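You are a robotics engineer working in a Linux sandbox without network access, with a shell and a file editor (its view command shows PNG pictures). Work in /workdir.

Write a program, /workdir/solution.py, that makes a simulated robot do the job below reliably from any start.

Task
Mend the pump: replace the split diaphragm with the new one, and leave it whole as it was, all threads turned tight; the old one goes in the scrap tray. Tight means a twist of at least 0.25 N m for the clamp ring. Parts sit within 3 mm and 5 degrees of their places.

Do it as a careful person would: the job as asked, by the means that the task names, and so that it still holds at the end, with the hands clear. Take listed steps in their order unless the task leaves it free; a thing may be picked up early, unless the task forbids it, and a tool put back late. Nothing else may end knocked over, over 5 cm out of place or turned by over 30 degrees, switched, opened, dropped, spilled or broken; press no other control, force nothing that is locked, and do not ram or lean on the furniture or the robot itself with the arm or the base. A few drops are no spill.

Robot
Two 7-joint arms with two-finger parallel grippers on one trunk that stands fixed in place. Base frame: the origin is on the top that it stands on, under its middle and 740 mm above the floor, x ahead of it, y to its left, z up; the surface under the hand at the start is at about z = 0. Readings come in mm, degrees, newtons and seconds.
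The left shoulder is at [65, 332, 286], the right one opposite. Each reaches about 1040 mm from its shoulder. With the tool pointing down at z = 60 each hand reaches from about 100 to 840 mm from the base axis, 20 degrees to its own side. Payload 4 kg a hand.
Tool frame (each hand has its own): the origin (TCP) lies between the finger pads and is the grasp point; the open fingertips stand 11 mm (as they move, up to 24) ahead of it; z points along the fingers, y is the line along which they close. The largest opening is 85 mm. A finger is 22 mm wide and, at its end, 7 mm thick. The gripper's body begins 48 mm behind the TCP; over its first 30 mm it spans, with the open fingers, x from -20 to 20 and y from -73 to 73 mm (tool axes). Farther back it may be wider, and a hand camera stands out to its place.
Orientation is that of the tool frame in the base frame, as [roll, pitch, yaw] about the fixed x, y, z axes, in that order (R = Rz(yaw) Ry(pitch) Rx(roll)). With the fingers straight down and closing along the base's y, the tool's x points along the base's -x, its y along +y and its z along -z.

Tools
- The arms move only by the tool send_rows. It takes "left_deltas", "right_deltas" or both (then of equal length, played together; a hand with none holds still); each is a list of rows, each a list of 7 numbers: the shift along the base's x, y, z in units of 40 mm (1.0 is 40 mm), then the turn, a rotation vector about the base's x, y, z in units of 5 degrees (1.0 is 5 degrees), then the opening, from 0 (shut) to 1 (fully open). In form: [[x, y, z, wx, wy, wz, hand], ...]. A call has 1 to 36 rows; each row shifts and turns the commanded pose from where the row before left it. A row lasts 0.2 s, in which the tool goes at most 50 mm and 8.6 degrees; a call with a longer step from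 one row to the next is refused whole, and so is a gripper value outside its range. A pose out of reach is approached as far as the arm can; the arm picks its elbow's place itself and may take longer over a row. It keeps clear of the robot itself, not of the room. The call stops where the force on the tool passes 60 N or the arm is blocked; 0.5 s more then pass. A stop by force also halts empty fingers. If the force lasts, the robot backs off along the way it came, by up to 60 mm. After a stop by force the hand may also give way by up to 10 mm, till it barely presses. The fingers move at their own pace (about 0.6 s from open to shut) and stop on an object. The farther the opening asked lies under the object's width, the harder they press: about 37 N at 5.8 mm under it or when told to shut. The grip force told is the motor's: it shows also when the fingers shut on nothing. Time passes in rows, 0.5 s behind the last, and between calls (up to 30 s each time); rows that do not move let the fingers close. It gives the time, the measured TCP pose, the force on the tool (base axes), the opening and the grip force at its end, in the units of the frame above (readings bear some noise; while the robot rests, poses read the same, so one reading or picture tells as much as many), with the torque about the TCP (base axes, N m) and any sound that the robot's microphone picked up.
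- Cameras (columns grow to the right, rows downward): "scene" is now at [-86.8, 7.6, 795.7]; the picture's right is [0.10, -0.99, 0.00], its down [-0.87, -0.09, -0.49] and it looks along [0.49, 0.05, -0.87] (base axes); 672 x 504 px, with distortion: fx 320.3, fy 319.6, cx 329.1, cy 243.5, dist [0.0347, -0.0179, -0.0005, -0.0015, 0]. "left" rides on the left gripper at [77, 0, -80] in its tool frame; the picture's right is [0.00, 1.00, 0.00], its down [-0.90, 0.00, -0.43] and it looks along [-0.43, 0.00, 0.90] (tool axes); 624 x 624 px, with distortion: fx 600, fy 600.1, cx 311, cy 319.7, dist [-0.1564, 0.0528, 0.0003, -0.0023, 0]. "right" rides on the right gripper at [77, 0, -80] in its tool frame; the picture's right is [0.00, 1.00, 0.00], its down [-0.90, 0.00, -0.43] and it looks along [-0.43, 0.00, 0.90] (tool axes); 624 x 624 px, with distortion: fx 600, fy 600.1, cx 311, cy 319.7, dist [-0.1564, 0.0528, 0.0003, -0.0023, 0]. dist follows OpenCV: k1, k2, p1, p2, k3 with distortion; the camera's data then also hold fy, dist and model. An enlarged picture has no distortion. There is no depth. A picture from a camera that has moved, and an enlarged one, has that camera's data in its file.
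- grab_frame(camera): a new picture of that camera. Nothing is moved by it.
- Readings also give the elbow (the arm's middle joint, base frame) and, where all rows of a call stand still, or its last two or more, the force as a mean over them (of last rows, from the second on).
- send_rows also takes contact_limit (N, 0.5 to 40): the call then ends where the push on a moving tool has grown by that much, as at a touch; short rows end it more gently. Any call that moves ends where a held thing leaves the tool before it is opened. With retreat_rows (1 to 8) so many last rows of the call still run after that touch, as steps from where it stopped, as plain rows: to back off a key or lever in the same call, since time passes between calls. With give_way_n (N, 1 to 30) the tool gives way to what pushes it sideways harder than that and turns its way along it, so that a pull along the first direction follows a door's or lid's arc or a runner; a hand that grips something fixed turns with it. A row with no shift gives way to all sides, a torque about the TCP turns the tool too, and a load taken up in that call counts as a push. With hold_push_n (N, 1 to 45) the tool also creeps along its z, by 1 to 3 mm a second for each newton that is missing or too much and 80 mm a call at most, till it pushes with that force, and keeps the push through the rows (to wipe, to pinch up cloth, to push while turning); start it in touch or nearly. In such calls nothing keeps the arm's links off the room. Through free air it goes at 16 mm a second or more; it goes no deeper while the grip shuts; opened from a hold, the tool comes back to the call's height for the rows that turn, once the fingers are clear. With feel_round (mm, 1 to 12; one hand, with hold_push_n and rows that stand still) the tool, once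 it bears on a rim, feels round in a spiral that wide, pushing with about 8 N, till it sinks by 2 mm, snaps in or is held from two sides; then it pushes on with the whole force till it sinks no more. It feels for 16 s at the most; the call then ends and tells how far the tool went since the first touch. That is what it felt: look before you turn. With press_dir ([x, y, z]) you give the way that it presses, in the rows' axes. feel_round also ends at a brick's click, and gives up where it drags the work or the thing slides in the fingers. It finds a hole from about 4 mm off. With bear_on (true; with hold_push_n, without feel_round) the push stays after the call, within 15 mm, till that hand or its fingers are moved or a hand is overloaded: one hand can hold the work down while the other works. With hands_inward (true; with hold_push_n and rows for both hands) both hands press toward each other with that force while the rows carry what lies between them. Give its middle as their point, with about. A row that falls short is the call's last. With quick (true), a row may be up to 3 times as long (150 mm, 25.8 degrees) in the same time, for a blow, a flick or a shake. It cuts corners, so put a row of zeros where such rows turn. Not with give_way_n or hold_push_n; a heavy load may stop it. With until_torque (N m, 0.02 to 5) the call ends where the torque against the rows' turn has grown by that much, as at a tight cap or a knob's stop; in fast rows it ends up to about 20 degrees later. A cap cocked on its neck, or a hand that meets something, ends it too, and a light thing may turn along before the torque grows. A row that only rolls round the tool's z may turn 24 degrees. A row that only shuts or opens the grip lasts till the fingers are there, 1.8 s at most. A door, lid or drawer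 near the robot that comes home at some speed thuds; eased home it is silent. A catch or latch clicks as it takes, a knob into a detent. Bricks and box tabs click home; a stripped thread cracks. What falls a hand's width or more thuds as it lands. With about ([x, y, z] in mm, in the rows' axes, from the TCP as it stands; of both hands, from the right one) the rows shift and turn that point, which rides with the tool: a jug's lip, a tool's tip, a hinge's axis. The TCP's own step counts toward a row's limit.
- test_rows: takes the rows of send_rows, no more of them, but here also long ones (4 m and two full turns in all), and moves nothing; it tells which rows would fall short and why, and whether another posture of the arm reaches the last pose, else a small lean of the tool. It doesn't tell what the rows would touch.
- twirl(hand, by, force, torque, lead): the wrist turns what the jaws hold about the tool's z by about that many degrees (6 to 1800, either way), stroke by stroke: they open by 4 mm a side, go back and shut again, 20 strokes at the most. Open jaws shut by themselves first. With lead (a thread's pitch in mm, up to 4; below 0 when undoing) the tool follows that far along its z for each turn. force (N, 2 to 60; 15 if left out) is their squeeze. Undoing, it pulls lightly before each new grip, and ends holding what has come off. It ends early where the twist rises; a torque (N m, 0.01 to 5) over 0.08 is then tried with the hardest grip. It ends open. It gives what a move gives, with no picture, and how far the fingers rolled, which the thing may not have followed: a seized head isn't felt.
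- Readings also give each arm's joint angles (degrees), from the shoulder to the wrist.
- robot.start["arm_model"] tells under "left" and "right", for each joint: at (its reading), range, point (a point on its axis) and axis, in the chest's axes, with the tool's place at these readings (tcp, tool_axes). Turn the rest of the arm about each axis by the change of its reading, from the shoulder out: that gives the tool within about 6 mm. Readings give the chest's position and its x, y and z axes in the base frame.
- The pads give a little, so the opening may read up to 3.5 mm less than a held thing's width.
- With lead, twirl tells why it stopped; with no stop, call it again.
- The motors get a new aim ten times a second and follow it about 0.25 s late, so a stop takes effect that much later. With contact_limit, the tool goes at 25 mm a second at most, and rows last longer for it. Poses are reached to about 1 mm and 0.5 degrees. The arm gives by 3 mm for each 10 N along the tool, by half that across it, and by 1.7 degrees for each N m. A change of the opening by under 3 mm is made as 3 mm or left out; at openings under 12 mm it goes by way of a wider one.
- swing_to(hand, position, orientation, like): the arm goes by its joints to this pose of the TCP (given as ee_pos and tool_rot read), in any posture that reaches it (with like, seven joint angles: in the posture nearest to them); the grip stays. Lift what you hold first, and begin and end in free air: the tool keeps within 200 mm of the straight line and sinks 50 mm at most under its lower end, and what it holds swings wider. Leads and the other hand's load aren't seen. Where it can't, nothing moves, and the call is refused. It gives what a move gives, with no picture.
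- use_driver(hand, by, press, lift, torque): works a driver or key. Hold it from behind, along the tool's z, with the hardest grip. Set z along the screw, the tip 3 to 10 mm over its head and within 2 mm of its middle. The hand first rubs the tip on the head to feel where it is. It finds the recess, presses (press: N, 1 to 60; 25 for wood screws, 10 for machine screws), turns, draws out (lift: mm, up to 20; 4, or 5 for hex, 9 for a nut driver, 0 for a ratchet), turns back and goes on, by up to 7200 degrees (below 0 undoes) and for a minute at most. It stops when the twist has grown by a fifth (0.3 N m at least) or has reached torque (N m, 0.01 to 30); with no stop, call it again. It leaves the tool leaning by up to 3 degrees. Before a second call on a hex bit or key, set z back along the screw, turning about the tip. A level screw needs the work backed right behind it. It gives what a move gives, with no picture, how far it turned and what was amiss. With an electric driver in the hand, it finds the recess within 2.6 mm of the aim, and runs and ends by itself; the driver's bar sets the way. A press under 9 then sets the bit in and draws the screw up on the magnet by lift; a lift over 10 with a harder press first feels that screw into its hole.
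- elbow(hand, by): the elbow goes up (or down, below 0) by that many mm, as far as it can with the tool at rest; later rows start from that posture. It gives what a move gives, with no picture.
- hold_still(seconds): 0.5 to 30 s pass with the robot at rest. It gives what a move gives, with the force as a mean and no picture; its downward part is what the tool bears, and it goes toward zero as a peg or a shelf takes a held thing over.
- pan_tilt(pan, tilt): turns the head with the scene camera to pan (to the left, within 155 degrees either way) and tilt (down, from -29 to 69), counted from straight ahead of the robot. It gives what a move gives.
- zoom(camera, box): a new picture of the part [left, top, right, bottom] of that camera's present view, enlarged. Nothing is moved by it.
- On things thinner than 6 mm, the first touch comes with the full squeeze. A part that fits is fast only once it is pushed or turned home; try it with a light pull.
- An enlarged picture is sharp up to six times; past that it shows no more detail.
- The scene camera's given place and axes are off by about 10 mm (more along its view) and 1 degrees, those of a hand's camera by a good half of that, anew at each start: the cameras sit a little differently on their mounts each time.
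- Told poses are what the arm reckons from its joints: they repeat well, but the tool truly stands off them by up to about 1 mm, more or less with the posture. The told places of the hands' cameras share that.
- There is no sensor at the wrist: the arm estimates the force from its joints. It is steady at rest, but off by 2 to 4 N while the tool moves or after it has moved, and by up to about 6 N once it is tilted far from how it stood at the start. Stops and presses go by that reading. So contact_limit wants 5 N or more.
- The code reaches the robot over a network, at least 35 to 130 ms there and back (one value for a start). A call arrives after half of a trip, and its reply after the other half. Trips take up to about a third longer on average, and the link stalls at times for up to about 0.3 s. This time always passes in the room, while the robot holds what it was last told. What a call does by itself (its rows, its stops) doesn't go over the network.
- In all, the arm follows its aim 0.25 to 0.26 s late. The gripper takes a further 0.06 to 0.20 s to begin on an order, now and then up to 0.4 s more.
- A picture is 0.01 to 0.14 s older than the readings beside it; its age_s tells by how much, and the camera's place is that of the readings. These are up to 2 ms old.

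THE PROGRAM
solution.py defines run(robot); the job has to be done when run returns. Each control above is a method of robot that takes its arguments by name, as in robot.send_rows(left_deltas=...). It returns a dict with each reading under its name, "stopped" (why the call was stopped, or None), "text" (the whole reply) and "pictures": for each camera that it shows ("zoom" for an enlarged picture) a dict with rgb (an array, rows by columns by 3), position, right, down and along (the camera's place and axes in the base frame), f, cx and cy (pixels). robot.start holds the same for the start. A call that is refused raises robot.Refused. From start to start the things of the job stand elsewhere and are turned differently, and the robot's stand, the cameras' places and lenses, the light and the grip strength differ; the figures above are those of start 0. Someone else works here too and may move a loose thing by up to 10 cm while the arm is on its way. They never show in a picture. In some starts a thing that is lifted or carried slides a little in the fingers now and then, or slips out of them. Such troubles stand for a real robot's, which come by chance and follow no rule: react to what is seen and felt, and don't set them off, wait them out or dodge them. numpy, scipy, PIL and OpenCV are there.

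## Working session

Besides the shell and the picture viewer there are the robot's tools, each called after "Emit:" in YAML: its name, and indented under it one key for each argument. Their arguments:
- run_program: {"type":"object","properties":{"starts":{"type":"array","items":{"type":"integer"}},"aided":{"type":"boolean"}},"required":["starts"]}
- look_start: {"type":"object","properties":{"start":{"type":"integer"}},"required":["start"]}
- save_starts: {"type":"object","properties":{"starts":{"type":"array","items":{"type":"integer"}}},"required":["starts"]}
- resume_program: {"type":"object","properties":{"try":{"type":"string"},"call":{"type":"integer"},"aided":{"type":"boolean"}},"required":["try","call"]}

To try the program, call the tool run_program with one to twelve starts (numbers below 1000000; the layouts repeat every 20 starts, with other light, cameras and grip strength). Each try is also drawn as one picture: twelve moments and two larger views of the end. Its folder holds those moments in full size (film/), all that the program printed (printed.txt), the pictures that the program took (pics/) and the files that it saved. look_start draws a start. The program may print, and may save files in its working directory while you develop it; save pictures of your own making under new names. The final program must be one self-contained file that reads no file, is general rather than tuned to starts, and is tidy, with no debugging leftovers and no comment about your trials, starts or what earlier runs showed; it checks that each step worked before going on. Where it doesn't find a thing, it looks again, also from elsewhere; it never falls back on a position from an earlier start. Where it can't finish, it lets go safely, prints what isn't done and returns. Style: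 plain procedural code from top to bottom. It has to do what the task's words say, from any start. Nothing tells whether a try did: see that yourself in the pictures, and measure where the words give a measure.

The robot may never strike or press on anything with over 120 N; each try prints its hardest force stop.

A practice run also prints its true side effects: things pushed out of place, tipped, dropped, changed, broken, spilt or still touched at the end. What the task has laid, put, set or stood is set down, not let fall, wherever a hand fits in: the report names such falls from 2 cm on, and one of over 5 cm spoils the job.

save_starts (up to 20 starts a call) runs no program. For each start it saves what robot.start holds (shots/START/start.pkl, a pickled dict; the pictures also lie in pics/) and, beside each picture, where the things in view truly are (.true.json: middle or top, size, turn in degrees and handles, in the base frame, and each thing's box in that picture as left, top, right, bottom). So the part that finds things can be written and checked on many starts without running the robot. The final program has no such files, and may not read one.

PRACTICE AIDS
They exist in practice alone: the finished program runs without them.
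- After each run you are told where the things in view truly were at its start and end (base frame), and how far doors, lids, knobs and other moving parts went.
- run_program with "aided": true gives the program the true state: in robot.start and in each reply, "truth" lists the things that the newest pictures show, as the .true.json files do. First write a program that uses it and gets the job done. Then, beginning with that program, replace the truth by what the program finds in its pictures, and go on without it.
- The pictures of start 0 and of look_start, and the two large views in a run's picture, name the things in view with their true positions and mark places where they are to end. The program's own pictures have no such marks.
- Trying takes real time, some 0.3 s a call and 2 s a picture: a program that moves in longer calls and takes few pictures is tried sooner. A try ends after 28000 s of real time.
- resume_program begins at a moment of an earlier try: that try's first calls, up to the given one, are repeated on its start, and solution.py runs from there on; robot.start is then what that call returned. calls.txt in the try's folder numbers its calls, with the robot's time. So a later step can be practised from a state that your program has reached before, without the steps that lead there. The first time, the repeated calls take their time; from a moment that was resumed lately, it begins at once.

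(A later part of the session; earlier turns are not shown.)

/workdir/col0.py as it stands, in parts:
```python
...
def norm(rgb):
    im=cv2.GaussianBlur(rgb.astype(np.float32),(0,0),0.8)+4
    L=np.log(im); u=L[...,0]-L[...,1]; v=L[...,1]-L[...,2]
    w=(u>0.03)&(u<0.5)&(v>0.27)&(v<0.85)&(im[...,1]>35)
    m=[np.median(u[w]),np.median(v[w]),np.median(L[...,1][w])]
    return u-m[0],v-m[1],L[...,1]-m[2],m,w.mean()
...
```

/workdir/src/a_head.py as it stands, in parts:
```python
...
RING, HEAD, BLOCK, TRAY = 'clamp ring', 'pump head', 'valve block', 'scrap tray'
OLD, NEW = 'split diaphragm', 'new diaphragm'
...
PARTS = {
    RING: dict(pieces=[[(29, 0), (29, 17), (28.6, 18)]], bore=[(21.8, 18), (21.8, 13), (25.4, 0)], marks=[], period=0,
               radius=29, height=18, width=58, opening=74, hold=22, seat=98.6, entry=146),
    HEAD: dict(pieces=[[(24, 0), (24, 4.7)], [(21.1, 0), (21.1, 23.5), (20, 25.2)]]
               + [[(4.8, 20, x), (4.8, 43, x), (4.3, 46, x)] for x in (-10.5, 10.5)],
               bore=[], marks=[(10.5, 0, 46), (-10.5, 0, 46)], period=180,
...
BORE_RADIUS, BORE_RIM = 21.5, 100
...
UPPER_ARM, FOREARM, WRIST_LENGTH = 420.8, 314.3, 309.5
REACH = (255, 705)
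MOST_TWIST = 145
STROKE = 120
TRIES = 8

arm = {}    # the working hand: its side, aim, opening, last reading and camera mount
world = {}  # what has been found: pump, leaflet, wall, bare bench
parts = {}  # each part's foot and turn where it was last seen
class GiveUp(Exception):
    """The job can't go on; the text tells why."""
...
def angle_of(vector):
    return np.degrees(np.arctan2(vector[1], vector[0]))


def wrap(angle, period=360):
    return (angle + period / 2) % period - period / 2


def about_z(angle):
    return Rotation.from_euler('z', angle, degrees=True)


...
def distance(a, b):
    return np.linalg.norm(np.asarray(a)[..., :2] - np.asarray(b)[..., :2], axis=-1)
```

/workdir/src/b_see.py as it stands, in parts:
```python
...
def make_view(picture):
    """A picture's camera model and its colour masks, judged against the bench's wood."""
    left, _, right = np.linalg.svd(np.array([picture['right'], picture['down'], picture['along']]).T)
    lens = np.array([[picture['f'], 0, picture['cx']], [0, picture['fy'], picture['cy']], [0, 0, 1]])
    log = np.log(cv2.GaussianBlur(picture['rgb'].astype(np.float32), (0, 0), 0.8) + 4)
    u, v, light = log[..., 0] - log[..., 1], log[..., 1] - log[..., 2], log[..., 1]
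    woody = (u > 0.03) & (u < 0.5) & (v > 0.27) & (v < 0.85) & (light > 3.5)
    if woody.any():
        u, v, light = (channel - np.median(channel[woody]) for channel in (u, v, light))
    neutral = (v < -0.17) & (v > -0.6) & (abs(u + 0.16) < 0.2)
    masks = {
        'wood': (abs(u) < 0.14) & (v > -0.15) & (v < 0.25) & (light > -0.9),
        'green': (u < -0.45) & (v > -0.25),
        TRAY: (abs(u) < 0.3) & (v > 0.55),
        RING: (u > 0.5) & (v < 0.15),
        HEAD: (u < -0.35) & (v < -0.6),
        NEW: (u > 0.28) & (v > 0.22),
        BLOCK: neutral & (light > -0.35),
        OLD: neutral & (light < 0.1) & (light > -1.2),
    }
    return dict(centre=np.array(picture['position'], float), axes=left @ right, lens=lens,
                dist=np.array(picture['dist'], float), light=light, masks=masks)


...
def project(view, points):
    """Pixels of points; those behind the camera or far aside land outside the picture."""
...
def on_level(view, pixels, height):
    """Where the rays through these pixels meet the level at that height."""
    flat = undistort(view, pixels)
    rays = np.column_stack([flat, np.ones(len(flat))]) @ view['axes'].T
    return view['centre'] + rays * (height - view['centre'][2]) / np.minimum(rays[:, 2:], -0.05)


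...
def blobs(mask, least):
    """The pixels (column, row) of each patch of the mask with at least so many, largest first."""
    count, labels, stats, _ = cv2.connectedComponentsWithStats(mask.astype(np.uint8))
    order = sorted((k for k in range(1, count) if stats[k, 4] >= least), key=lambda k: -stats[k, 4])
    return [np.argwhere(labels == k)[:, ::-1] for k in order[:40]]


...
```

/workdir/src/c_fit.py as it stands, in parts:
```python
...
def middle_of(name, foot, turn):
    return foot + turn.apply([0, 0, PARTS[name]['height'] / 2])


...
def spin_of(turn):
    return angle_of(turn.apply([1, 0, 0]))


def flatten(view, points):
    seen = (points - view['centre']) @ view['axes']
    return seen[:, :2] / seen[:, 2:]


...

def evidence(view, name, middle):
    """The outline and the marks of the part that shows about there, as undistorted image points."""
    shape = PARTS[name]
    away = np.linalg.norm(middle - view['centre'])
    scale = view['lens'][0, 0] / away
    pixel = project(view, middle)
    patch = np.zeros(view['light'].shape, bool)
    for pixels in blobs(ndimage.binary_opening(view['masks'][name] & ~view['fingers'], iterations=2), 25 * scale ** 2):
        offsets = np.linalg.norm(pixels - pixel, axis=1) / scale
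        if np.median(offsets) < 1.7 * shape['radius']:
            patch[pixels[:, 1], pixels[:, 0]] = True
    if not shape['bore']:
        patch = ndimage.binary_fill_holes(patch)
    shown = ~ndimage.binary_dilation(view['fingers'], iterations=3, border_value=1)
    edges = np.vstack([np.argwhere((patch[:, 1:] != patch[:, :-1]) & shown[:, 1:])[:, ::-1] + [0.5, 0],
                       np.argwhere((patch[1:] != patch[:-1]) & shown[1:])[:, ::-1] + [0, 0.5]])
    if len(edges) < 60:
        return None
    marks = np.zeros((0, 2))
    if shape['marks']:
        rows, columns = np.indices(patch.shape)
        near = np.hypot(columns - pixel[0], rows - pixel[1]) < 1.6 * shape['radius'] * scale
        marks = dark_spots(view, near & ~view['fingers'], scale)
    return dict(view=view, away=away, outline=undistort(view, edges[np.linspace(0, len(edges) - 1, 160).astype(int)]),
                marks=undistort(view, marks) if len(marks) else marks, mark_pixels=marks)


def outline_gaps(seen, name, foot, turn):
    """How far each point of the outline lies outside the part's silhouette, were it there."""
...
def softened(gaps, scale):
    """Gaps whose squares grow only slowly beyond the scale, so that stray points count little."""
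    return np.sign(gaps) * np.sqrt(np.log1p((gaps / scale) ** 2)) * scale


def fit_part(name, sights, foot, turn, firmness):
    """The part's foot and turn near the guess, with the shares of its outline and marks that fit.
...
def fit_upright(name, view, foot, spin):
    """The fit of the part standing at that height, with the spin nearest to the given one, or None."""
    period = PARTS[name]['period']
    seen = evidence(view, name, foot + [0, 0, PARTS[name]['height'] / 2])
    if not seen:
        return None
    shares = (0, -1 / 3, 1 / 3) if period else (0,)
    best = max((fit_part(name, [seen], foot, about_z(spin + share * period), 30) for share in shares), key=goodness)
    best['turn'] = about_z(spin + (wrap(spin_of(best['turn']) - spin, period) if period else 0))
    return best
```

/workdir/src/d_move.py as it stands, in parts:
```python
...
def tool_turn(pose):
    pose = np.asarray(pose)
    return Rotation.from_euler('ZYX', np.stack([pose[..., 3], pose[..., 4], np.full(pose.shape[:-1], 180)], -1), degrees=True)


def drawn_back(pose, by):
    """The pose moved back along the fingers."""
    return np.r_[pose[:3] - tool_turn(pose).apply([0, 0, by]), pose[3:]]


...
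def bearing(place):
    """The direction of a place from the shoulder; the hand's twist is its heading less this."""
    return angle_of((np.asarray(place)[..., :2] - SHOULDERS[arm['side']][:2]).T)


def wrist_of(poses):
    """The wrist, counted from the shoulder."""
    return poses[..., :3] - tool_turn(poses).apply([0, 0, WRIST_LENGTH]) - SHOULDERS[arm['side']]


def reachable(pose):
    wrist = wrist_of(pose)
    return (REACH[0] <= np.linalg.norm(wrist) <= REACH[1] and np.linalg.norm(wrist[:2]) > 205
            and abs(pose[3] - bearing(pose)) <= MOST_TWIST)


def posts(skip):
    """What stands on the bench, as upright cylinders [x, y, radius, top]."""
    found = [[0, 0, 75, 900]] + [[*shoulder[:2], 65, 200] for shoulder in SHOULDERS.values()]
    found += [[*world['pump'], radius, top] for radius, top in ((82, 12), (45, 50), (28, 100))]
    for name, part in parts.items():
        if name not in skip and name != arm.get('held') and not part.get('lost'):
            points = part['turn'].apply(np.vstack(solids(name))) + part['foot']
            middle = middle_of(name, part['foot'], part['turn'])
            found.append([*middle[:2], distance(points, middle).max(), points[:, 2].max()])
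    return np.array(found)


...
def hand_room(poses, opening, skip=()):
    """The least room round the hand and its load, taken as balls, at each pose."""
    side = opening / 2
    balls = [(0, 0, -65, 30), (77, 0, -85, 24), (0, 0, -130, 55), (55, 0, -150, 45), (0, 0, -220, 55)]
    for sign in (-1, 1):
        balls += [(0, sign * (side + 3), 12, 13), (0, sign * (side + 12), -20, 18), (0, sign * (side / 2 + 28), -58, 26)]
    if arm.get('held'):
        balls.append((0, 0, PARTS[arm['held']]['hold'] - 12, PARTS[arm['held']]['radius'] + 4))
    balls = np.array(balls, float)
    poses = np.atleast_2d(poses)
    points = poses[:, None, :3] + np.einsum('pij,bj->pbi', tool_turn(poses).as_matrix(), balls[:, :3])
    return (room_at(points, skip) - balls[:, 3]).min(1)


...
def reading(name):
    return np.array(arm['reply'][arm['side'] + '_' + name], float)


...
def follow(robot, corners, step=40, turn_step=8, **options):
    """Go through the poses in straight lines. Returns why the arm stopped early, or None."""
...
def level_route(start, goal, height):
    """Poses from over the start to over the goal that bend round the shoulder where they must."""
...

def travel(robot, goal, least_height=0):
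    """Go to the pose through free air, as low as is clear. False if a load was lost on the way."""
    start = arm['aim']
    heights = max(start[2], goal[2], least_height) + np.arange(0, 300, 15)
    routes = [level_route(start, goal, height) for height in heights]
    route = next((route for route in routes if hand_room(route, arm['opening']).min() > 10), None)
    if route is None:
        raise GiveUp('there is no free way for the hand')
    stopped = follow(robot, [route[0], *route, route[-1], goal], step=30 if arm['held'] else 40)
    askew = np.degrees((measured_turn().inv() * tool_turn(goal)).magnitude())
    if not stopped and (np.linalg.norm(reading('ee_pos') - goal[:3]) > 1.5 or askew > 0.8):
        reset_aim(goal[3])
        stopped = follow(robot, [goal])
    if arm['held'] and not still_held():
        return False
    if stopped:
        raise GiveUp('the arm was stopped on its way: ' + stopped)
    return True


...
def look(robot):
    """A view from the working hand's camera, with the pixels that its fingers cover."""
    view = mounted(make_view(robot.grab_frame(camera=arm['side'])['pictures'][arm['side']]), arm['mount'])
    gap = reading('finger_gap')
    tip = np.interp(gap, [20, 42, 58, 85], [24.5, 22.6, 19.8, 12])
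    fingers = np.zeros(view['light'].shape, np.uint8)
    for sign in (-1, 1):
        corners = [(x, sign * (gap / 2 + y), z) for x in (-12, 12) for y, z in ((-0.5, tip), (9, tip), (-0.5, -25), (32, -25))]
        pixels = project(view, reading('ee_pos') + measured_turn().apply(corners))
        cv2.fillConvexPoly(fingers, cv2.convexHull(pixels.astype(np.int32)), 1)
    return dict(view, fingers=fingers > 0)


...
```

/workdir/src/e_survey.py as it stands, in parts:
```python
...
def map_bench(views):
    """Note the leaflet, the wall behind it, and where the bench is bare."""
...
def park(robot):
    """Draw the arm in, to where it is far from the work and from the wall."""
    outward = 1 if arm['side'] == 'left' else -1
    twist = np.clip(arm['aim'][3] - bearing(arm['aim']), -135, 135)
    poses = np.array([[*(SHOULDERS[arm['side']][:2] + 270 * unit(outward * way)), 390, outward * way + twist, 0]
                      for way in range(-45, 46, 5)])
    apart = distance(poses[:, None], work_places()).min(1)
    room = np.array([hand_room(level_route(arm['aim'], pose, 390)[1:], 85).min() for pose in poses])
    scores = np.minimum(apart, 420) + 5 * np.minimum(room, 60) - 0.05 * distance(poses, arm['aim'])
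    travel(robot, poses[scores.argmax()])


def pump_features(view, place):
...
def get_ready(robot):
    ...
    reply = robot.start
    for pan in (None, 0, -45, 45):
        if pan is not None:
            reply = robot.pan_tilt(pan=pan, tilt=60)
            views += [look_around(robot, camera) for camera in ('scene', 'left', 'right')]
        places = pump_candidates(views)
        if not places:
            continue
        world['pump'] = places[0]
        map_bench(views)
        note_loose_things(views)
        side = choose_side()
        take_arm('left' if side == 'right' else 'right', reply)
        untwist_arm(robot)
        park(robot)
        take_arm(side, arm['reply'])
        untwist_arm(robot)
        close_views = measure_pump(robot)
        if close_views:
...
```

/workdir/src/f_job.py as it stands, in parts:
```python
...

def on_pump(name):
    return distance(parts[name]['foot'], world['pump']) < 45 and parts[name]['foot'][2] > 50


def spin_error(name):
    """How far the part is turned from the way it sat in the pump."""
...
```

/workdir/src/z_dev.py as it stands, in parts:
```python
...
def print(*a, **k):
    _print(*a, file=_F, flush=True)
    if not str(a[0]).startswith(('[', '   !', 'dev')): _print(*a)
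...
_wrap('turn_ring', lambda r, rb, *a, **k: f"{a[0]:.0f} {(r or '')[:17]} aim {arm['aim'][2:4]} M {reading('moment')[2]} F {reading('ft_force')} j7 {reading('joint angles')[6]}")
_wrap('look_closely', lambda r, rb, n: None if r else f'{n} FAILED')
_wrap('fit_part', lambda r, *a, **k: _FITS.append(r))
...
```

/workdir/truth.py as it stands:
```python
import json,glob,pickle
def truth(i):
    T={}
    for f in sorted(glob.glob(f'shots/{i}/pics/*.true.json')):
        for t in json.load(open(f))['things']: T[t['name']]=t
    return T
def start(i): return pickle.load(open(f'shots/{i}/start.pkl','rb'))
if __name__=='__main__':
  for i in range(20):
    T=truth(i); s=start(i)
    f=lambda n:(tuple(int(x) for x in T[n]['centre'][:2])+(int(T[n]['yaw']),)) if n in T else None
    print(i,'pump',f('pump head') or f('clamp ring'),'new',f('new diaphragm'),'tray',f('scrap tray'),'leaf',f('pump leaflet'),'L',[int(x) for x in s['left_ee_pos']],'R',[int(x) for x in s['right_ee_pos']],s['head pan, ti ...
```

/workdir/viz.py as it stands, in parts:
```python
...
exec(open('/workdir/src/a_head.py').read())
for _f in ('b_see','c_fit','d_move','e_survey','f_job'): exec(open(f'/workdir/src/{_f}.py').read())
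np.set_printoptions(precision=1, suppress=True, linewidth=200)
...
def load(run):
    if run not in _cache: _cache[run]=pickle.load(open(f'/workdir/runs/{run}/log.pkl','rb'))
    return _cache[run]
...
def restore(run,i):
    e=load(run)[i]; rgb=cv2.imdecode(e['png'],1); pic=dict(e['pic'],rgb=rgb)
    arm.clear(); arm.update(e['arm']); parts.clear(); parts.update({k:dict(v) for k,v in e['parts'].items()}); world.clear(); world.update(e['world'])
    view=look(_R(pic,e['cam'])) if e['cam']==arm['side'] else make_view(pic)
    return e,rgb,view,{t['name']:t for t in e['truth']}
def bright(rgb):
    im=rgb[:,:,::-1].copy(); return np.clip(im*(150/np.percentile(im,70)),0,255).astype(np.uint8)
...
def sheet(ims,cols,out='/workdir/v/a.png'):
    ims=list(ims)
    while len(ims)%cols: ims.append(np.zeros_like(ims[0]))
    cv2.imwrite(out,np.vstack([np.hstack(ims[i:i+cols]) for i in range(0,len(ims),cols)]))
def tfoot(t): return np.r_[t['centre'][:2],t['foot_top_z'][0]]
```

```bash
cd /workdir; sed -i "s/01\[345\]/01[35]/" t7.py; python3 t7.py
```

```text
clamp ring
  013_start0 3 u [0.46 1.09 1.42] v [-0.35 -0.19  0.13] l [-2.52 -1.23 -0.46] wood [0.16 0.34 4.9 ]
  015_start1 2 u [0.72 1.02 1.28] v [-0.27 -0.2   0.16] l [-2.34 -1.03 -0.59] wood [0.21 0.35 5.  ]
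  015_start12 3 u [0.64 1.24 1.42] v [-0.24 -0.14  0.13] l [-2.36 -1.3  -0.8 ] wood [0.22 0.38 4.85]
  015_start15 13 u [0.69 1.06 1.37] v [-0.23 -0.15  0.19] l [-2.55 -1.12 -0.61] wood [0.21 0.34 4.96]
  015_start4 5 u [0.61 1.14 1.4 ] v [-0.3  -0.19  0.13] l [-2.42 -1.26 -0.61] wood [0.17 0.36 4.87]
  015_start6 9 u [0.79 1.23 1.43] v [-0.22 -0.13  0.17] l [-2.48 -1.16 -1.  ] wood [0.2  0.32 4.92]
  015_start8 4 u [0.67 0.98 1.31] v [-0.25 -0.19  0.16] l [-2.43 -0.92 -0.59] wood [0.18 0.31 5.02]
new diaphragm
  013_start0 5 u [0.49 0.59 0.94] v [0.26 0.74 0.91] l [-1.76 -0.39 -0.16] wood [0.16 0.34 4.86]
  015_start1 3 u [0.53 0.6  0.9 ] v [0.32 0.71 0.85] l [-1.87 -0.43 -0.25] wood [0.21 0.35 4.94]
  015_start12 2 u [-0.09  0.59  0.79] v [-0.31  0.69  0.86] l [-2.05 -0.47 -0.25] wood [0.21 0.39 4.91]
  015_start15 1 u [0.5  0.57 0.89] v [0.58 0.78 0.95] l [-1.36 -0.42 -0.25] wood [0.2  0.32 5.06]
  015_start4 2 u [-0.09  0.61  0.85] v [-0.28  0.65  0.84] l [-2.15 -0.56 -0.32] wood [0.17 0.36 4.85]
split diaphragm
  013_start0 3 u [-0.22 -0.18  0.14] v [-0.31 -0.27  1.95] l [-1.68 -0.44  0.09] wood [0.17 0.34 4.82]
  015_start1 2 u [-0.22 -0.17 -0.03] v [-0.3  -0.25 -0.01] l [-1.85 -0.4   0.01] wood [0.23 0.36 4.82]
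  015_start12 2 u [-0.2  -0.17  0.13] v [-0.31 -0.27  2.11] l [-1.93 -0.24  0.2 ] wood [0.23 0.39 4.8 ]
  015_start4 2 u [-0.22 -0.19  0.05] v [-0.31 -0.26  1.2 ] l [-1.73 -0.35  0.31] wood [0.18 0.36 4.77]
  015_start8 7 u [-0.18 -0.17 -0.05] v [-0.27 -0.25 -0.03] l [-1.3   0.    0.15] wood [0.19 0.31 4.93]
valve block
  013_start0 3 u [-0.22 -0.19 -0.05] v [-0.38 -0.3  -0.18] l [-1.25  0.25  0.62] wood [0.17 0.36 4.86]
  015_start1 3 u [-0.22 -0.19 -0.12] v [-0.35 -0.29 -0.19] l [-1.29  0.3   0.58] wood [0.22 0.36 4.93]
  015_start12 5 u [-0.21 -0.19 -0.12] v [-0.34 -0.3  -0.22] l [-1.12  0.34  0.52] wood [0.21 0.38 4.97]
  015_start4 3 u [-0.21 -0.18 -0.11] v [-0.35 -0.3  -0.2 ] l [-1.29  0.28  0.59] wood [0.17 0.37 4.81]
  015_start8 3 u [-0.22 -0.19 -0.12] v [-0.36 -0.3  -0.18] l [-1.23  0.27  0.58] wood [0.2  0.32 5.  ]
pump head
  013_start0 3 u [-1.18 -0.76 -0.3 ] v [-1.21 -0.95 -0.67] l [-2.09 -0.77 -0.15] wood [0.16 0.34 4.86]
  015_start1 2 u [-1.07 -0.68 -0.29] v [-1.22 -0.92 -0.68] l [-2.42 -0.73 -0.27] wood [0.21 0.37 4.85]
  015_start12 3 u [-1.09 -0.78 -0.35] v [-1.18 -0.97 -0.7 ] l [-2.04 -0.72 -0.06] wood [0.22 0.39 4.88]
  015_start4 3 u [-1.15 -0.75 -0.36] v [-1.18 -0.94 -0.71] l [-2.18 -0.77 -0.21] wood [0.17 0.35 4.86]
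  015_start8 1 u [-1.06 -0.59 -0.29] v [-1.23 -0.8  -0.62] l [-2.29 -0.44  0.1 ] wood [0.18 0.3  4.92]
```

```bash
cd /workdir; python3 -c "
from truth import *
s=start(0)
for side in ('left','right'):
    m=s['arm_model'][side]
    print({k:v for k,v in m.items() if k!='joints'})
    for j in m['joints']: print(j)
"; for s in 4 12; do tail -22 runs/015_start$s/dev.txt | cut -c1-170; done; python3 truth.py
```

```text
{'at': [69.44, -16.11, 50.73, 97.37, 12.43, 92.97, 160.85], 'range': [[-175.0, 175.0], [-126.0, 126.0], [-175.0, 175.0], [2.0, 145.0], [-175.0, 175.0], [-117.0, 117.0], [-175.0, 175.0]], 'point': [[60.0, 330.0, -128.3], [65.0, 331.9, 0.0], [50.5, 388.8, 202.2], [27.9, 437.6, 405.6], [222.4, 363.3, 417.6], [322.2, 328.3, 423.0], [322.0, 328.2, 255.6]], 'axis': [[0.0, 0.0, -1.0], [0.9363, 0.3512, 0.0], [-0.0974, 0.2598, 0.9607], [0.3315, 0.9187, -0.2148], [0.9431, -0.3285, 0.051], [0.3289, 0.9444, 0.0001], [-0.0007, 0.0004, -1.0]], 'slides': [False, False, False, False, False, False, False], 'tcp': [321.9, 328.3, 113.5], 'tool_axes': [[-1.0, 0.0008, 0.0007], [0.0008, 1.0, 0.0004], [-0.0007, 0.0004, -1.0]]}
[156|28] lower clamp ring True foot [-0.  -0.5 98.2] F [-0.8 -1.   0.1] at [-0.1 -0.6]
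[161|29] locate clamp ring [ 220.4 -499.7   98.6] tilt 0 fit 0.82 m0.0 | err [0.4 0.3 0.6] spin 0.0 T tilt 0 z 98.0 yaw 30.0
[163|30] locate pump head [ 221.3 -499.5  100. ] tilt 0 fit 0.57 m1.0 | err [0.3 0.5 0. ] spin 0.1 T tilt 0 z 100.0 yaw -90.0
[169|30] turn_ring -240  aim [ 119.3 -167.1] M 0.0 F [ 0.1 -1.1  1.6] j7 -109.2
[173|30] turn_ring -240  aim [ 118.  -167.1] M -0.02 F [-0.9 -1.  -0.5] j7 -110.6
[177|30] turn_ring -240  aim [ 116.7 -167.1] M 0.08 F [-0.3 -1.1 -0.9] j7 -109.0
[181|30] turn_ring -240  aim [ 115.4 -167.1] M 0.0 F [ 0.4 -0.2 -0.1] j7 -109.0
[185|30] turn_ring -62  aim [115.1  10.9] M -0.3 F [-0.3 -0.8 -1.4] j7 52.1
[186|30] turn_ring -178 stopped in row 10 aim [115.  -16.1] M -0.07 F [ 0.4 -1.9 -1.2] j7 28.1
[187|30] turn_ring -2  aim [115.  -18.1] M -0.1 F [ 0.6 -1.  -0.4] j7 26.6
[188|30] turn_ring -2  aim [115.  -20.1] M 0.13 F [-0.2 -0.5  1.2] j7 24.7
[189|30] turn_ring -2  aim [115.  -22.1] M 0.15 F [ 0.3 -0.3  0. ] j7 22.8
[190|30] turn_ring -145 stopped in row 11 aim [114.9 -49.8] M -0.44 F [-1.6 -1.4  2.5] j7 -2.5
[191|30] turn_ring -2  aim [114.9 -51.8] M 0.39 F [-0.6 -0.1  0.8] j7 -2.9
[192|30] turn_ring -2  aim [114.9 -53.8] M 0.59 F [1.  0.  1.1] j7 -4.4
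[193|30] turn_ring -2  aim [114.9 -55.8] M 0.56 F [-1.1 -1.5 -1.4] j7 -5.9
[194|30] turn_ring -2  aim [114.9 -57.8] M 0.95 F [-1.9 -1.   0.1] j7 -7.8
[195|30] turn_ring -2  aim [114.9 -59.8] M 0.86 F [-1.2 -1.9 -0.2] j7 -9.3
[200|31] locate clamp ring [ 220.6 -499.6   92. ] tilt 0 fit 0.88 m0.0 | err [0.6 0.4 0. ] spin 0.0 T tilt 0 z 92.0 yaw 23.0
[202|32] locate pump head [ 220.8 -499.4  100. ] tilt 0 fit 0.54 m1.0 | err [-0.2  0.6  0. ] spin 0.0 T tilt 0 z 100.0 yaw -90.0
The pump is mended.
calls 205 pics 33 clock 447.5 real 404
[157|26] locate pump head [218.8  -0.4 100. ] tilt 0 fit 1.00 m1.0 | err [-0.2 -0.4  0. ] spin -0.7 T tilt 0 z 100.0 yaw -90.0
[159|27] locate clamp ring [140.1 139.4   0. ] tilt 0 fit 0.93 m0.0 | err [ 0.1 -1.6  0. ] spin 0.0 T tilt 0 z 0.0 yaw 47.0
[162|27] grasp clamp ring True aim [140.1 139.4  22.   80.9   0. ] gap 56.8 22.2
[165|28] check_load clamp ring True [ 0.4  0.1 22.3] tilt 1.4 fits [(0.94, 0.0, 1.4), (0.94, 0.0, 1.7)] [0.1 0.1 0.3] | err [-0.4 -1.   0. ] spin 0.0 T tilt 0 z 160.0 yaw
[167|28] lower clamp ring True foot [ 0.1  0.2 98.4] F [0.3 1.5 0.3] at [0.1 0.2]
[172|29] locate clamp ring [220.2  -1.   98.6] tilt 0 fit 0.85 m0.0 | err [ 0.2 -1.   0.6] spin 0.0 T tilt 0 z 98.0 yaw 31.0
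[174|30] locate pump head [219.3  -0.8 100. ] tilt 0 fit 0.55 m1.0 | err [ 0.3 -0.8  0. ] spin -0.9 T tilt 0 z 100.0 yaw -90.0
[180|30] turn_ring -240  aim [119.3 -55.1] M 0.0 F [0.6 0.4 0.5] j7 -115.9
[184|30] turn_ring -240  aim [118.  -55.1] M -0.01 F [-0.4  0.7 -0.9] j7 -115.7
[188|30] turn_ring -240  aim [116.7 -55.1] M -0.07 F [ 3.1  1.5 -0.1] j7 -116.0
[192|30] turn_ring -240  aim [115.4 -55.1] M 0.01 F [ 3.8 -1.8  0.1] j7 -115.5
[196|30] turn_ring -62  aim [115.1 122.9] M -0.06 F [-0.3  0.  -0.3] j7 27.6
[197|30] turn_ring -178 stopped in row 21 aim [114.8  67.3] M -0.21 F [-0.2  1.4 -0.4] j7 -16.1
[198|30] turn_ring -2  aim [114.8  65.3] M 0.36 F [-0.1 -0.4  1.2] j7 -17.3
[199|30] turn_ring -2  aim [114.8  63.3] M 0.4 F [ 0.5  0.2 -0.2] j7 -18.7
[200|30] turn_ring -2  aim [114.8  61.3] M 0.69 F [ 0.5 -0.2  0.7] j7 -20.3
[201|30] turn_ring -2  aim [114.8  59.3] M 0.84 F [-0.6 -0.3  1.1] j7 -21.5
[202|30] turn_ring -2  aim [114.8  57.3] M 0.76 F [0.2 0.2 0.5] j7 -23.0
[206|31] locate clamp ring [220.   -0.5  92. ] tilt 0 fit 0.87 m0.0 | err [ 0.  -0.5  0. ] spin 0.0 T tilt 0 z 92.0 yaw 27.0
[208|32] locate pump head [219.6  -0.9 100. ] tilt 0 fit 0.53 m1.0 | err [-0.4 -0.9  0. ] spin -0.7 T tilt 0 z 100.0 yaw -90.0
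The pump is mended.
calls 211 pics 33 clock 473.1 real 440
0 pump (320, 100, -90) new (320, -156, -177) tray (350, 370, -90) leaf (517, 11, -106) L [321, 328, 399] R [376, -3, 300] [5.9, 60.4]
1 pump (403, -233, -45) new (537, -424, 16) tray (233, -21, -45) leaf (500, -30, -40) L [453, -81, 334] R [399, -483, 417] [-22.2, 59.7]
2 pump (332, -233, -45) new (488, -369, -27) tray None leaf (558, -123, -43) L [459, -20, 361] R [405, -478, 382] [-27.2, 54.2]
3 pump (270, -150, -90) new (142, -170, 120) tray (300, 120, -90) leaf (500, -229, -98) L [459, -6, 379] R [398, -483, 411] [13.5, 59.0]
4 pump (220, -500, -90) new (257, -627, 109) tray (250, -230, -90) leaf None L [452, -81, 335] R [164, -656, 411] [-34.5, 55.9]
5 pump (332, -163, -45) new (389, -280, -83) tray None leaf (595, -69, -60) L [543, 13, 347] R [383, -438, 324] [-3.4, 64.4]
6 pump (481, 509, 45) new (627, 425, 64) tray (269, 339, 45) leaf (405, 688, 48) L [398, 535, 351] R [372, 54, 301] [37.4, 57.8]
7 pump (438, -269, -45) new (398, -155, -89) tray (269, -57, -45) leaf (619, -82, -50) L [452, -81, 338] R [357, -453, 414] [-1.7, 61.2]
8 pump (270, -150, -90) new (408, -165, -68) tray (300, 120, -90) leaf (568, -210, -88) L [543, 19, 327] R [364, -279, 377] [19.0, 59.9]
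9 pump (270, -150, -90) new (136, -181, 61) tray (300, 120, -90) leaf (519, -46, -79) L [543, 7, 324] R [454, -441, 362] [-8.7, 68.8]
10 pump (270, 50, -90) new (240, -89, 113) tray (300, 320, -90) leaf (498, 152, -83) L [343, 304, 367] R [375, -20, 346] [5.7, 60.4]
11 pump (220, -100, -90) new (286, -243, 57) tray (250, 170, -90) leaf (471, 3, -77) L [456, 57, 383] R [293, -235, 415] [-10.8, 64.1]
12 pump (220, 0, -90) new (216, -127, 44) tray (250, 270, -90) leaf (494, -37, -93) L [399, 230, 356] R [349, -139, 402] [14.8, 68.8]
13 pump (368, -198, -45) new (370, -355, 75) tray (198, 14, -45) leaf (534, -135, -45) L [369, -72, 376] R [368, -399, 325] [-35.9, 68.8]
14 pump (270, -150, -90) new (350, -284, 42) tray (300, 120, -90) leaf (530, -26, -96) L [542, 20, 340] R [430, -455, 340] [-8.5, 62.8]
15 pump (368, -269, -45) new (266, -322, 105) tray None leaf (535, -168, -58) L [543, -16, 331] R [409, -585, 336] [-34.8, 65.2]
16 pump (438, -269, -45) new (430, -425, -30) tray (269, -57, -45) leaf (574, -53, -43) L [459, -18, 372] R [403, -479, 339] [-15.1, 59.4]
17 pump (270, -150, -90) new (274, -25, 134) tray (300, 120, -90) leaf (544, -43, -89) L [369, 68, 394] R [331, -318, 391] [15.0, 68.8]
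18 pump (332, -163, -45) new (421, -221, 50) tray None leaf (552, -65, -49) L [542, -32, 333] R [439, -447, 336] [11.8, 68.8]
19 pump (220, -100, -90) new (336, -155, -42) tray None leaf (500, 18, -92) L [543, 28, 353] R [342, -307, 358] [27.2, 57.6]Traceback (most recent call last):
  File "<string>", line 7, in <module>
    for j in m['joints']: print(j)
             ~^^^^^^^^^^
KeyError: 'joints'
```

```bash
cd /workdir; cat > t8.py <<'EOF'
from viz import *
ims=[]
for run in ('015_start1','015_start4','015_start8','015_start12','013_start0'):
    L=load(run)
    i=[k for k,e in enumerate(L) if OLD in e['parts'] and BLOCK in e['parts'] and e['parts'][BLOCK]['foot'][2]<50 and 'look_closely' in e['stack'] and distance(e['arm']['aim'],e['world']['pump'])<5][0]
    e,rgb,view,T=restore(run,i)
    c=project(view,np.r_[world['pump'],95]).astype(int); s=np.s_[c[1]-130:c[1]+130,c[0]-130:c[0]+130]
    l=np.clip((view['light']+2.5)/3*255,0,255).astype(np.uint8)
    ims.append(np.vstack([bright(rgb)[s],cv2.applyColorMap(l[s],cv2.COLORMAP_JET),np.repeat(view['masks'][OLD][s][...,None],3,2).astype(np.uint8)*255]))
sheet(ims,5)
EOF
python3 t8.py
```

```text
(no output)
```

View /workdir/v/a.png

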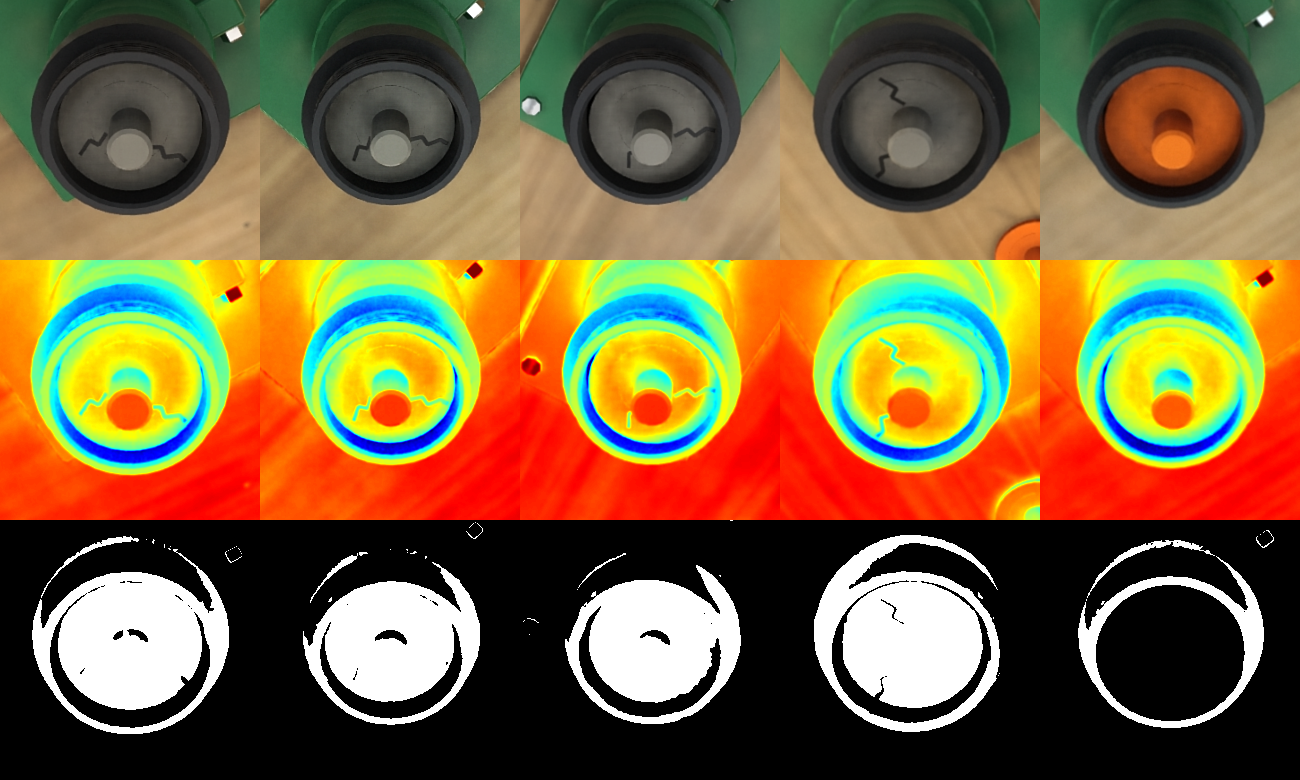

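```bash
cd /workdir; cp -r src src_v1; python3 - <<'EOF'
import re
def sub(path, old, new):
    s=open(path).read()
    assert s.count(old)==1, (path, old[:60], s.count(old))
    open(path,'w').write(s.replace(old,new))
A,B,C,D,E,F=[f'src/{n}.py' for n in ('a_head','b_see','c_fit','d_move','e_survey','f_job')]

sub(A,"MOST_TWIST = 145\n","MOST_TWIST = 145\nLEANS = (-60, 32)\n")

sub(B,"""        RING: (u > 0.5) & (v < 0.15),
        HEAD: (u < -0.35) & (v < -0.6),""","""        RING: (u > 0.5) & (v < 0.3),
        HEAD: (u < -0.26) & (v < -0.56),""")
sub(B,"""        BLOCK: neutral & (light > -0.35),
        OLD: neutral & (light < 0.1) & (light > -1.2),""","""        BLOCK: neutral & (light > -0.6),
        OLD: neutral & (light < 0.4) & (light > -0.95),""")

sub(C,"""    for pixels in blobs(ndimage.binary_opening(view['masks'][name] & ~view['fingers'], iterations=2), 25 * scale ** 2):
        offsets = np.linalg.norm(pixels - pixel, axis=1) / scale
        if np.median(offsets) < 1.7 * shape['radius']:
            patch[pixels[:, 1], pixels[:, 0]] = True
    if not shape['bore']:
        patch = ndimage.binary_fill_holes(patch)
    shown = ~ndimage.binary_dilation(view['fingers'], iterations=3, border_value=1)
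    edges = np.vstack([np.argwhere((patch[:, 1:] != patch[:, :-1]) & shown[:, 1:])[:, ::-1] + [0.5, 0],
                       np.argwhere((patch[1:] != patch[:-1]) & shown[1:])[:, ::-1] + [0, 0.5]])
    if len(edges) < 60:
""","""    for pixels in blobs(ndimage.binary_opening(view['masks'][name], iterations=2), 25 * scale ** 2):
        if np.median(np.linalg.norm(pixels - pixel, axis=1)) < 1.7 * shape['radius'] * scale:
            patch[pixels[:, 1], pixels[:, 0]] = True
    patch |= ndimage.binary_closing(patch, iterations=3)
    holes = ndimage.binary_fill_holes(patch) & ~patch
    patch |= holes & ~ndimage.binary_opening(holes, iterations=6) if shape['bore'] else holes
    shown = ~ndimage.binary_dilation(view['fingers'], iterations=3, border_value=1)
    edges = np.vstack([np.argwhere((patch[:, 1:] != patch[:, :-1]) & shown[:, 1:])[:, ::-1] + [0.5, 0],
                       np.argwhere((patch[1:] != patch[:-1]) & shown[1:])[:, ::-1] + [0, 0.5]])
    if len(edges) and name != RING and collar is not None:
        edges = edges[abs(distance(on_level(view, edges, collar), world['pump']) - BORE_RADIUS) > 1.8]
    if len(edges) < 60:
""")
sub(C,'''def evidence(view, name, middle):
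    """The outline and the marks of the part that shows about there, as undistorted image points."""
''','''def evidence(view, name, middle, collar=None):
    """The outline and the marks of the part that shows about there, as undistorted image points.

    collar is the height of the pump's rim, if the part stands in it and is partly hidden by it.
    """
''')
sub(C,"""    seen = evidence(view, name, foot + [0, 0, PARTS[name]['height'] / 2])
    if not seen:
        return None
    shares""","""    collar = None
    if foot[2] > 50:
        collar = parts[RING]['foot'][2] + PARTS[RING]['height'] if on_pump(RING) else BORE_RIM
    seen = evidence(view, name, foot + [0, 0, PARTS[name]['height'] / 2], collar)
    if not seen:
        return None
    shares""")
sub(C,"""def flatten(view, points):""","""def on_pump(name):
    return distance(parts[name]['foot'], world['pump']) < 45 and parts[name]['foot'][2] > 50


def flatten(view, points):""")
sub(F,"""def on_pump(name):
    return distance(parts[name]['foot'], world['pump']) < 45 and parts[name]['foot'][2] > 50


""","")
s=open(C).read().rstrip('\n')+'''


def crossing(sights):
    """The point nearest to the rays through the middles of the outlines."""
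    across, targets = [], []
    for seen in sights:
        ray = seen['view']['axes'] @ np.r_[(seen['outline'].min(0) + seen['outline'].max(0)) / 2, 1]
        across.append(np.eye(3) - np.outer(ray, ray) / (ray @ ray))
        targets.append(across[-1] @ seen['view']['centre'])
    return np.linalg.lstsq(np.vstack(across), np.concatenate(targets), rcond=None)[0]


def fit_any_way(name, views, middle):
    """The fit of the part, however it lies, to views from several sides, or None."""
    for _ in range(2):
        sights = [seen for seen in (evidence(view, name, middle) for view in views) if seen]
        if len(sights) < 2:
            return None
        middle = crossing(sights)

    def placed(turn):
        return middle - turn.apply([0, 0, PARTS[name]['height'] / 2]), turn

    def misfit(turn):
        return sum(np.sum(softened(outline_gaps(seen, name, *placed(turn)), 2) ** 2) for seen in sights)

    spins = range(0, PARTS[name]['period'] or 1, 36)
    fits = []
    for tilt in (0, 45, 90, 110, 140, 180):
        turns = Rotation.from_euler('ZYZ', [(way, tilt, spin) for way in range(0, 360, 20) for spin in spins], degrees=True)
        fits.append(fit_part(name, sights, *placed(min(turns, key=misfit)), 0.01))
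    return max(fits, key=goodness)


'''
open(C,'w').write(s)

sub(D,"""def reachable(pose):
    wrist = wrist_of(pose)
    return (REACH[0] <= np.linalg.norm(wrist) <= REACH[1] and np.linalg.norm(wrist[:2]) > 205
            and abs(pose[3] - bearing(pose)) <= MOST_TWIST)
""",'''def joint_angles(pose):
    """The right arm's angles at the pose, with the elbow in the upright plane through shoulder and wrist."""
    wrist = wrist_of(pose)
    span = np.linalg.norm(wrist)
    elbow = np.arccos((span ** 2 - UPPER_ARM ** 2 - FOREARM ** 2) / (2 * UPPER_ARM * FOREARM))
    shoulder = np.arccos(wrist[2] / span) - np.arcsin(FOREARM / span * np.sin(elbow))
    forearm = about_z(angle_of(wrist)) * Rotation.from_euler('y', shoulder + elbow)
    across, _, along = (forearm.inv() * tool_turn(pose)).as_matrix().T
    roll, bend = angle_of(along), np.degrees(np.arccos(along[2]))
    twist = angle_of(Rotation.from_euler('ZY', [roll, bend], degrees=True).inv().apply(-across) * [1, -1, 1])
    return np.array([angle_of(wrist), np.degrees(shoulder), 0, np.degrees(elbow), roll, bend, twist])


def reachable(pose):
    wrist, twist = wrist_of(pose), pose[3] - bearing(pose)
    if not (REACH[0] <= np.linalg.norm(wrist) <= REACH[1] and np.linalg.norm(wrist[:2]) > 205 and abs(twist) <= MOST_TWIST):
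        return False
    roll, bend, last = joint_angles(pose)[4:]
    return abs(roll) < 100 and 20 < bend < 110 and abs(twist + wrap(last - twist)) < MOST_TWIST + 10
''')
sub(D,"""    found += [[*world['pump'], radius, top] for radius, top in ((82, 12), (45, 50), (28, 100))]
    for name, part in parts.items():
        if name not in skip and name != arm.get('held') and not part.get('lost'):
            points""","""    found += [[*world['pump'], radius, top] for radius, top in ((55, 28), (40, 50), (28, 100))]
    found += [[*world['parked'], 100, 900]] if 'parked' in world else []
    if 'yaw' in world:
        plate = about_z(world['yaw']).apply([(x, y, 0) for x in (-50, -25, 0, 25, 50) for y in (-35, 35)])
        found += [[*(world['pump'] + point[:2]), 19, 10] for point in plate]
    for name, part in parts.items():
        if name in skip or name == arm.get('held') or part.get('lost'):
            continue
        if name == TRAY:
            rim = [(x, y, 0) for x in np.linspace(-60, 60, 9) for y in np.linspace(-45, 45, 7) if abs(x) == 60 or abs(y) == 45]
            found += [[*point[:2], 8, PARTS[TRAY]['height']] for point in part['turn'].apply(rim) + part['foot']]
        else:
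            points""")
sub(D,"""        balls.append((0, 0, PARTS[arm['held']]['hold'] - 12, PARTS[arm['held']]['radius'] + 4))
""","""        balls.append((*middle_of(arm['held'], arm['load_foot'], arm['load_turn']), PARTS[arm['held']]['radius'] + 6))
""")
sub(D,"""    wrist = wrist_of(pose)
    span = np.linalg.norm(wrist)
    if abs(reading('joint angles')[2]) < 30 or span > REACH[1]:
        return
    follow(robot, [np.r_[pose[:3], arm['aim'][3], 0]])
    elbow = np.degrees(np.arccos((span ** 2 - UPPER_ARM ** 2 - FOREARM ** 2) / (2 * UPPER_ARM * FOREARM)))
    shoulder = np.degrees(np.arccos(wrist[2] / span) - np.arcsin(FOREARM / span * np.sin(np.radians(elbow))))
    sign = 1 if arm['side'] == 'right' else -1
    like = [sign * bearing(pose), shoulder, 0, elbow, 0, 180 - shoulder - elbow, sign * twist]
    try:
        arm['reply'] = robot.swing_to(hand=arm['side'], position=pose[:3].tolist(), like=np.array(like).tolist(),
""","""    if abs(reading('joint angles')[2]) < 30 or np.linalg.norm(wrist_of(pose)) > REACH[1]:
        return
    follow(robot, [np.r_[pose[:3], arm['aim'][3], 0]])
    like = joint_angles(pose) * (1 if arm['side'] == 'right' else np.array([-1, 1, -1, 1, -1, 1, -1]))
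    try:
        arm['reply'] = robot.swing_to(hand=arm['side'], position=pose[:3].tolist(), like=like.tolist(),
""")
sub(D,'''def travel(robot, goal, least_height=0):
    """Go to the pose through free air, as low as is clear. False if a load was lost on the way."""
    start = arm['aim']
    heights = max(start[2], goal[2], least_height) + np.arange(0, 300, 15)
    routes = [level_route(start, goal, height) for height in heights]
    route = next((route for route in routes if hand_room(route, arm['opening']).min() > 10), None)
    if route is None:
        raise GiveUp('there is no free way for the hand')
    stopped''','''def free_route(start, goal, least_height):
    """The lowest level route with room to spare, straight or else by way of the pump."""
    twist = (start[3] - bearing(start) + goal[3] - bearing(goal)) / 2
    over_pump = np.r_[world['pump'], 0, bearing(world['pump']) + twist, 0]
    for least_room, stops in ((10, []), (10, [over_pump]), (-5, []), (-5, [over_pump])):
        for height in max(start[2], goal[2], least_height) + np.arange(0, 300, 15):
            route = np.vstack([level_route(a, b, height) for a, b in zip([start] + stops, stops + [goal])])
            if hand_room(route, arm['opening']).min() > least_room:
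                return route
    raise GiveUp('there is no free way for the hand')


def travel(robot, goal, least_height=0):
    """Go to the pose through free air, as low as is clear. False if a load was lost on the way."""
    if arm['held'] and abs(goal[4] - arm['aim'][4]) > 15:
        least_height = 80
    route = free_route(arm['aim'], goal, least_height)
    stopped''')
sub(D,"""    return dict(view, fingers=fingers > 0)
""","""    return dict(view, fingers=fingers > 0, masks={name: mask & (fingers == 0) for name, mask in view['masks'].items()})
""")
sub(E,"""    travel(robot, poses[scores.argmax()])
""","""    travel(robot, poses[scores.argmax()])
    world['parked'] = arm['aim'][:2]
""")
sub(E,"""        world['pump'] = places[0]
        map_bench(views)""","""        world['pump'] = places[0]
        world.pop('parked', None)
        map_bench(views)""")
EOF
cat > t5.py <<'EOF'
from viz import *
import glob,time
for d in sorted(glob.glob('runs/01[35]*')):
    run=d.split('/')[1]; out=[]
    for i,e in enumerate(load(run)):
        if 'look_closely' not in e['stack']: continue
        e,rgb,view,T=restore(run,i)
        names=[n for n in parts if np.linalg.norm(drawn_back(np.r_[parts[n]['foot']+[0,0,PARTS[n].get('hold',85)],arm['aim'][3:]],55)[:3]-arm['aim'][:3])<8 and n in T and np.linalg.norm(tfoot(T[n])-parts[n]['foot'])<15]
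        for n in names:
            f=fit_upright(n,view,parts[n]['foot'],spin_of(parts[n]['turn']))
            out.append(f"{i}:{n.split()[n!=OLD and n!=NEW][:3]}{'P' if parts[n]['foot'][2]>50 else ''} "+(f"{f['outline']:.2f}"+(f"/{f['marks']:.1f}" if PARTS[n]['marks'] else '')+f"({distance(f['foot'],tfoot(T[n])):.1f})" if f else 'None'))
    print(run,' '.join(out))
e,rgb,view,T=restore('015_start1',25)
p=np.r_[reading('ee_pos'),arm['aim'][3:]]; print(joint_angles(p),reading('joint angles'))
EOF
python3 t5.py
```

```text
013_start0 7:rinP 0.87(1.5) 8:rin 1.00(1.3) 9:heaP 1.00/1.0(1.3) 10:hea 1.00/1.0(2.0) 11:splP 0.53(16.0) 11:bloP 1.00/1.0(1.9) 12:blo 1.00/1.0(1.5) 14:tra 0.79(1.3) 15:spl 1.00(0.9) 17:new 1.00(1.8) 19:new 1.00(1.4) 21:newP 0.98(2.6) 22:blo 1.00/1.0(1.4) 24:newP None 24:bloP 1.00/1.0(2.4) 25:hea 1.00/1.0(2.4) 27:heaP 1.00/1.0(1.9) 28:rin 1.00(1.3) 30:newP None 30:rinP 0.88(1.8) 31:heaP 0.83/1.0(1.6)
015_start1 7:rinP 0.88(0.6) 8:rin 1.00(0.4) 9:heaP 1.00/1.0(0.5) 10:hea 1.00/1.0(0.3) 11:splP 0.60(11.9) 11:bloP 1.00/1.0(0.0) 12:blo 0.89/1.0(0.6) 13:splP 0.27(7.0) 14:tra 0.70(1.1) 15:spl 1.00(0.3) 16:new 1.00(0.2) 17:new 1.00(0.4) 19:newP 0.99(1.0) 20:blo 0.89/1.0(0.8) 22:newP None 22:bloP 1.00/1.0(0.4) 23:hea 1.00/1.0(0.2) 25:hea 0.32/0.0(12.7) 28:hea 0.26/0.0(13.9) 29:hea 0.29/0.0(15.7) 31:hea 0.30/0.0(12.5) 33:hea 0.28/0.0(15.0) 36:hea 0.29/0.0(11.4) 37:hea 0.28/0.0(13.2) 41:hea 0.29/0.0(9.4) 43:hea 0.30/0.0(10.6)
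015_start12 7:rinP 0.88(0.6) 8:rin 1.00(1.1) 9:heaP 1.00/1.0(0.9) 10:hea 1.00/1.0(0.7) 11:bloP 1.00/1.0(1.6) 12:blo 1.00/1.0(0.8) 13:splP 0.19(7.7) 14:tra 0.75(1.2) 15:spl 1.00(1.5) 16:new 1.00(0.7) 18:newP 1.00(2.9) 19:blo 1.00/1.0(1.1) 21:blo 1.00/1.0(1.3) 23:newP None 23:bloP 1.00/1.0(1.6) 24:hea 1.00/1.0(1.2) 26:heaP 0.96/1.0(0.4) 27:rin 1.00(1.6) 29:newP None 29:rinP 0.84(1.0) 30:heaP 0.60/1.0(0.8) 31:newP None 31:rinP 0.88(0.5) 32:heaP 0.70/1.0(1.2)
015_start15 7:rinP 0.89(0.2) 8:rin 0.99(0.7) 10:rin 0.99(0.4) 13:rin 1.00(0.6) 16:rin 0.99(0.6) 18:rin 0.99(0.4) 21:rin 0.99(0.6) 24:rin 1.00(0.6) 29:rin 0.97(0.5) 31:rin 0.99(0.7)
015_start4 7:rinP 0.85(0.7) 8:rin 0.99(0.4) 10:rin 0.99(0.1) 11:heaP 1.00/1.0(0.8) 12:hea 1.00/1.0(0.5) 13:bloP 1.00/1.0(0.6) 14:blo 0.89/1.0(0.2) 15:splP 0.23(5.3) 17:spl 0.79(1.3) 18:new 1.00(0.3) 20:newP 1.00(1.4) 21:blo 0.96/1.0(0.5) 23:newP None 23:bloP 1.00/1.0(0.9) 24:hea 1.00/1.0(0.8) 26:heaP 1.00/1.0(0.2) 27:rin 1.00(0.3) 29:newP None 29:rinP 0.82(0.4) 30:heaP 0.59/1.0(0.5) 31:newP None 31:rinP 0.86(0.7) 32:heaP 0.66/1.0(0.7)
015_start6 7:rinP 0.86(1.4) 8:rin 1.00(1.0) 10:rin 1.00(1.1) 13:rin 1.00(1.0) 14:rin 1.00(1.1) 16:rin 1.00(1.0) 20:rin 1.00(0.9) 21:rin 1.00(0.7) 23:rin 1.00(1.1)
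015_start8 7:rinP 0.88(1.4) 8:rin 1.00(1.5) 10:rin 1.00(1.1) 13:rin 1.00(1.5) 14:heaP 1.00/1.0(1.2) 15:hea 1.00/1.0(0.9) 16:splP 0.28(8.8) 16:bloP 0.97/1.0(0.9) 17:blo 0.78/1.0(0.9) 18:splP 0.21(3.6) 19:tra 0.79(0.7) 20:spl 1.00(1.3) 22:spl 1.00(2.4) 26:spl 1.00(2.6) 27:spl 1.00(2.3) 30:spl 1.00(2.8)
[  0.7  32.1   0.  110.4  -0.   37.5 -30.3] [-18.9  36.  -27.7 108.7  24.4  41.1 -52.4]
```

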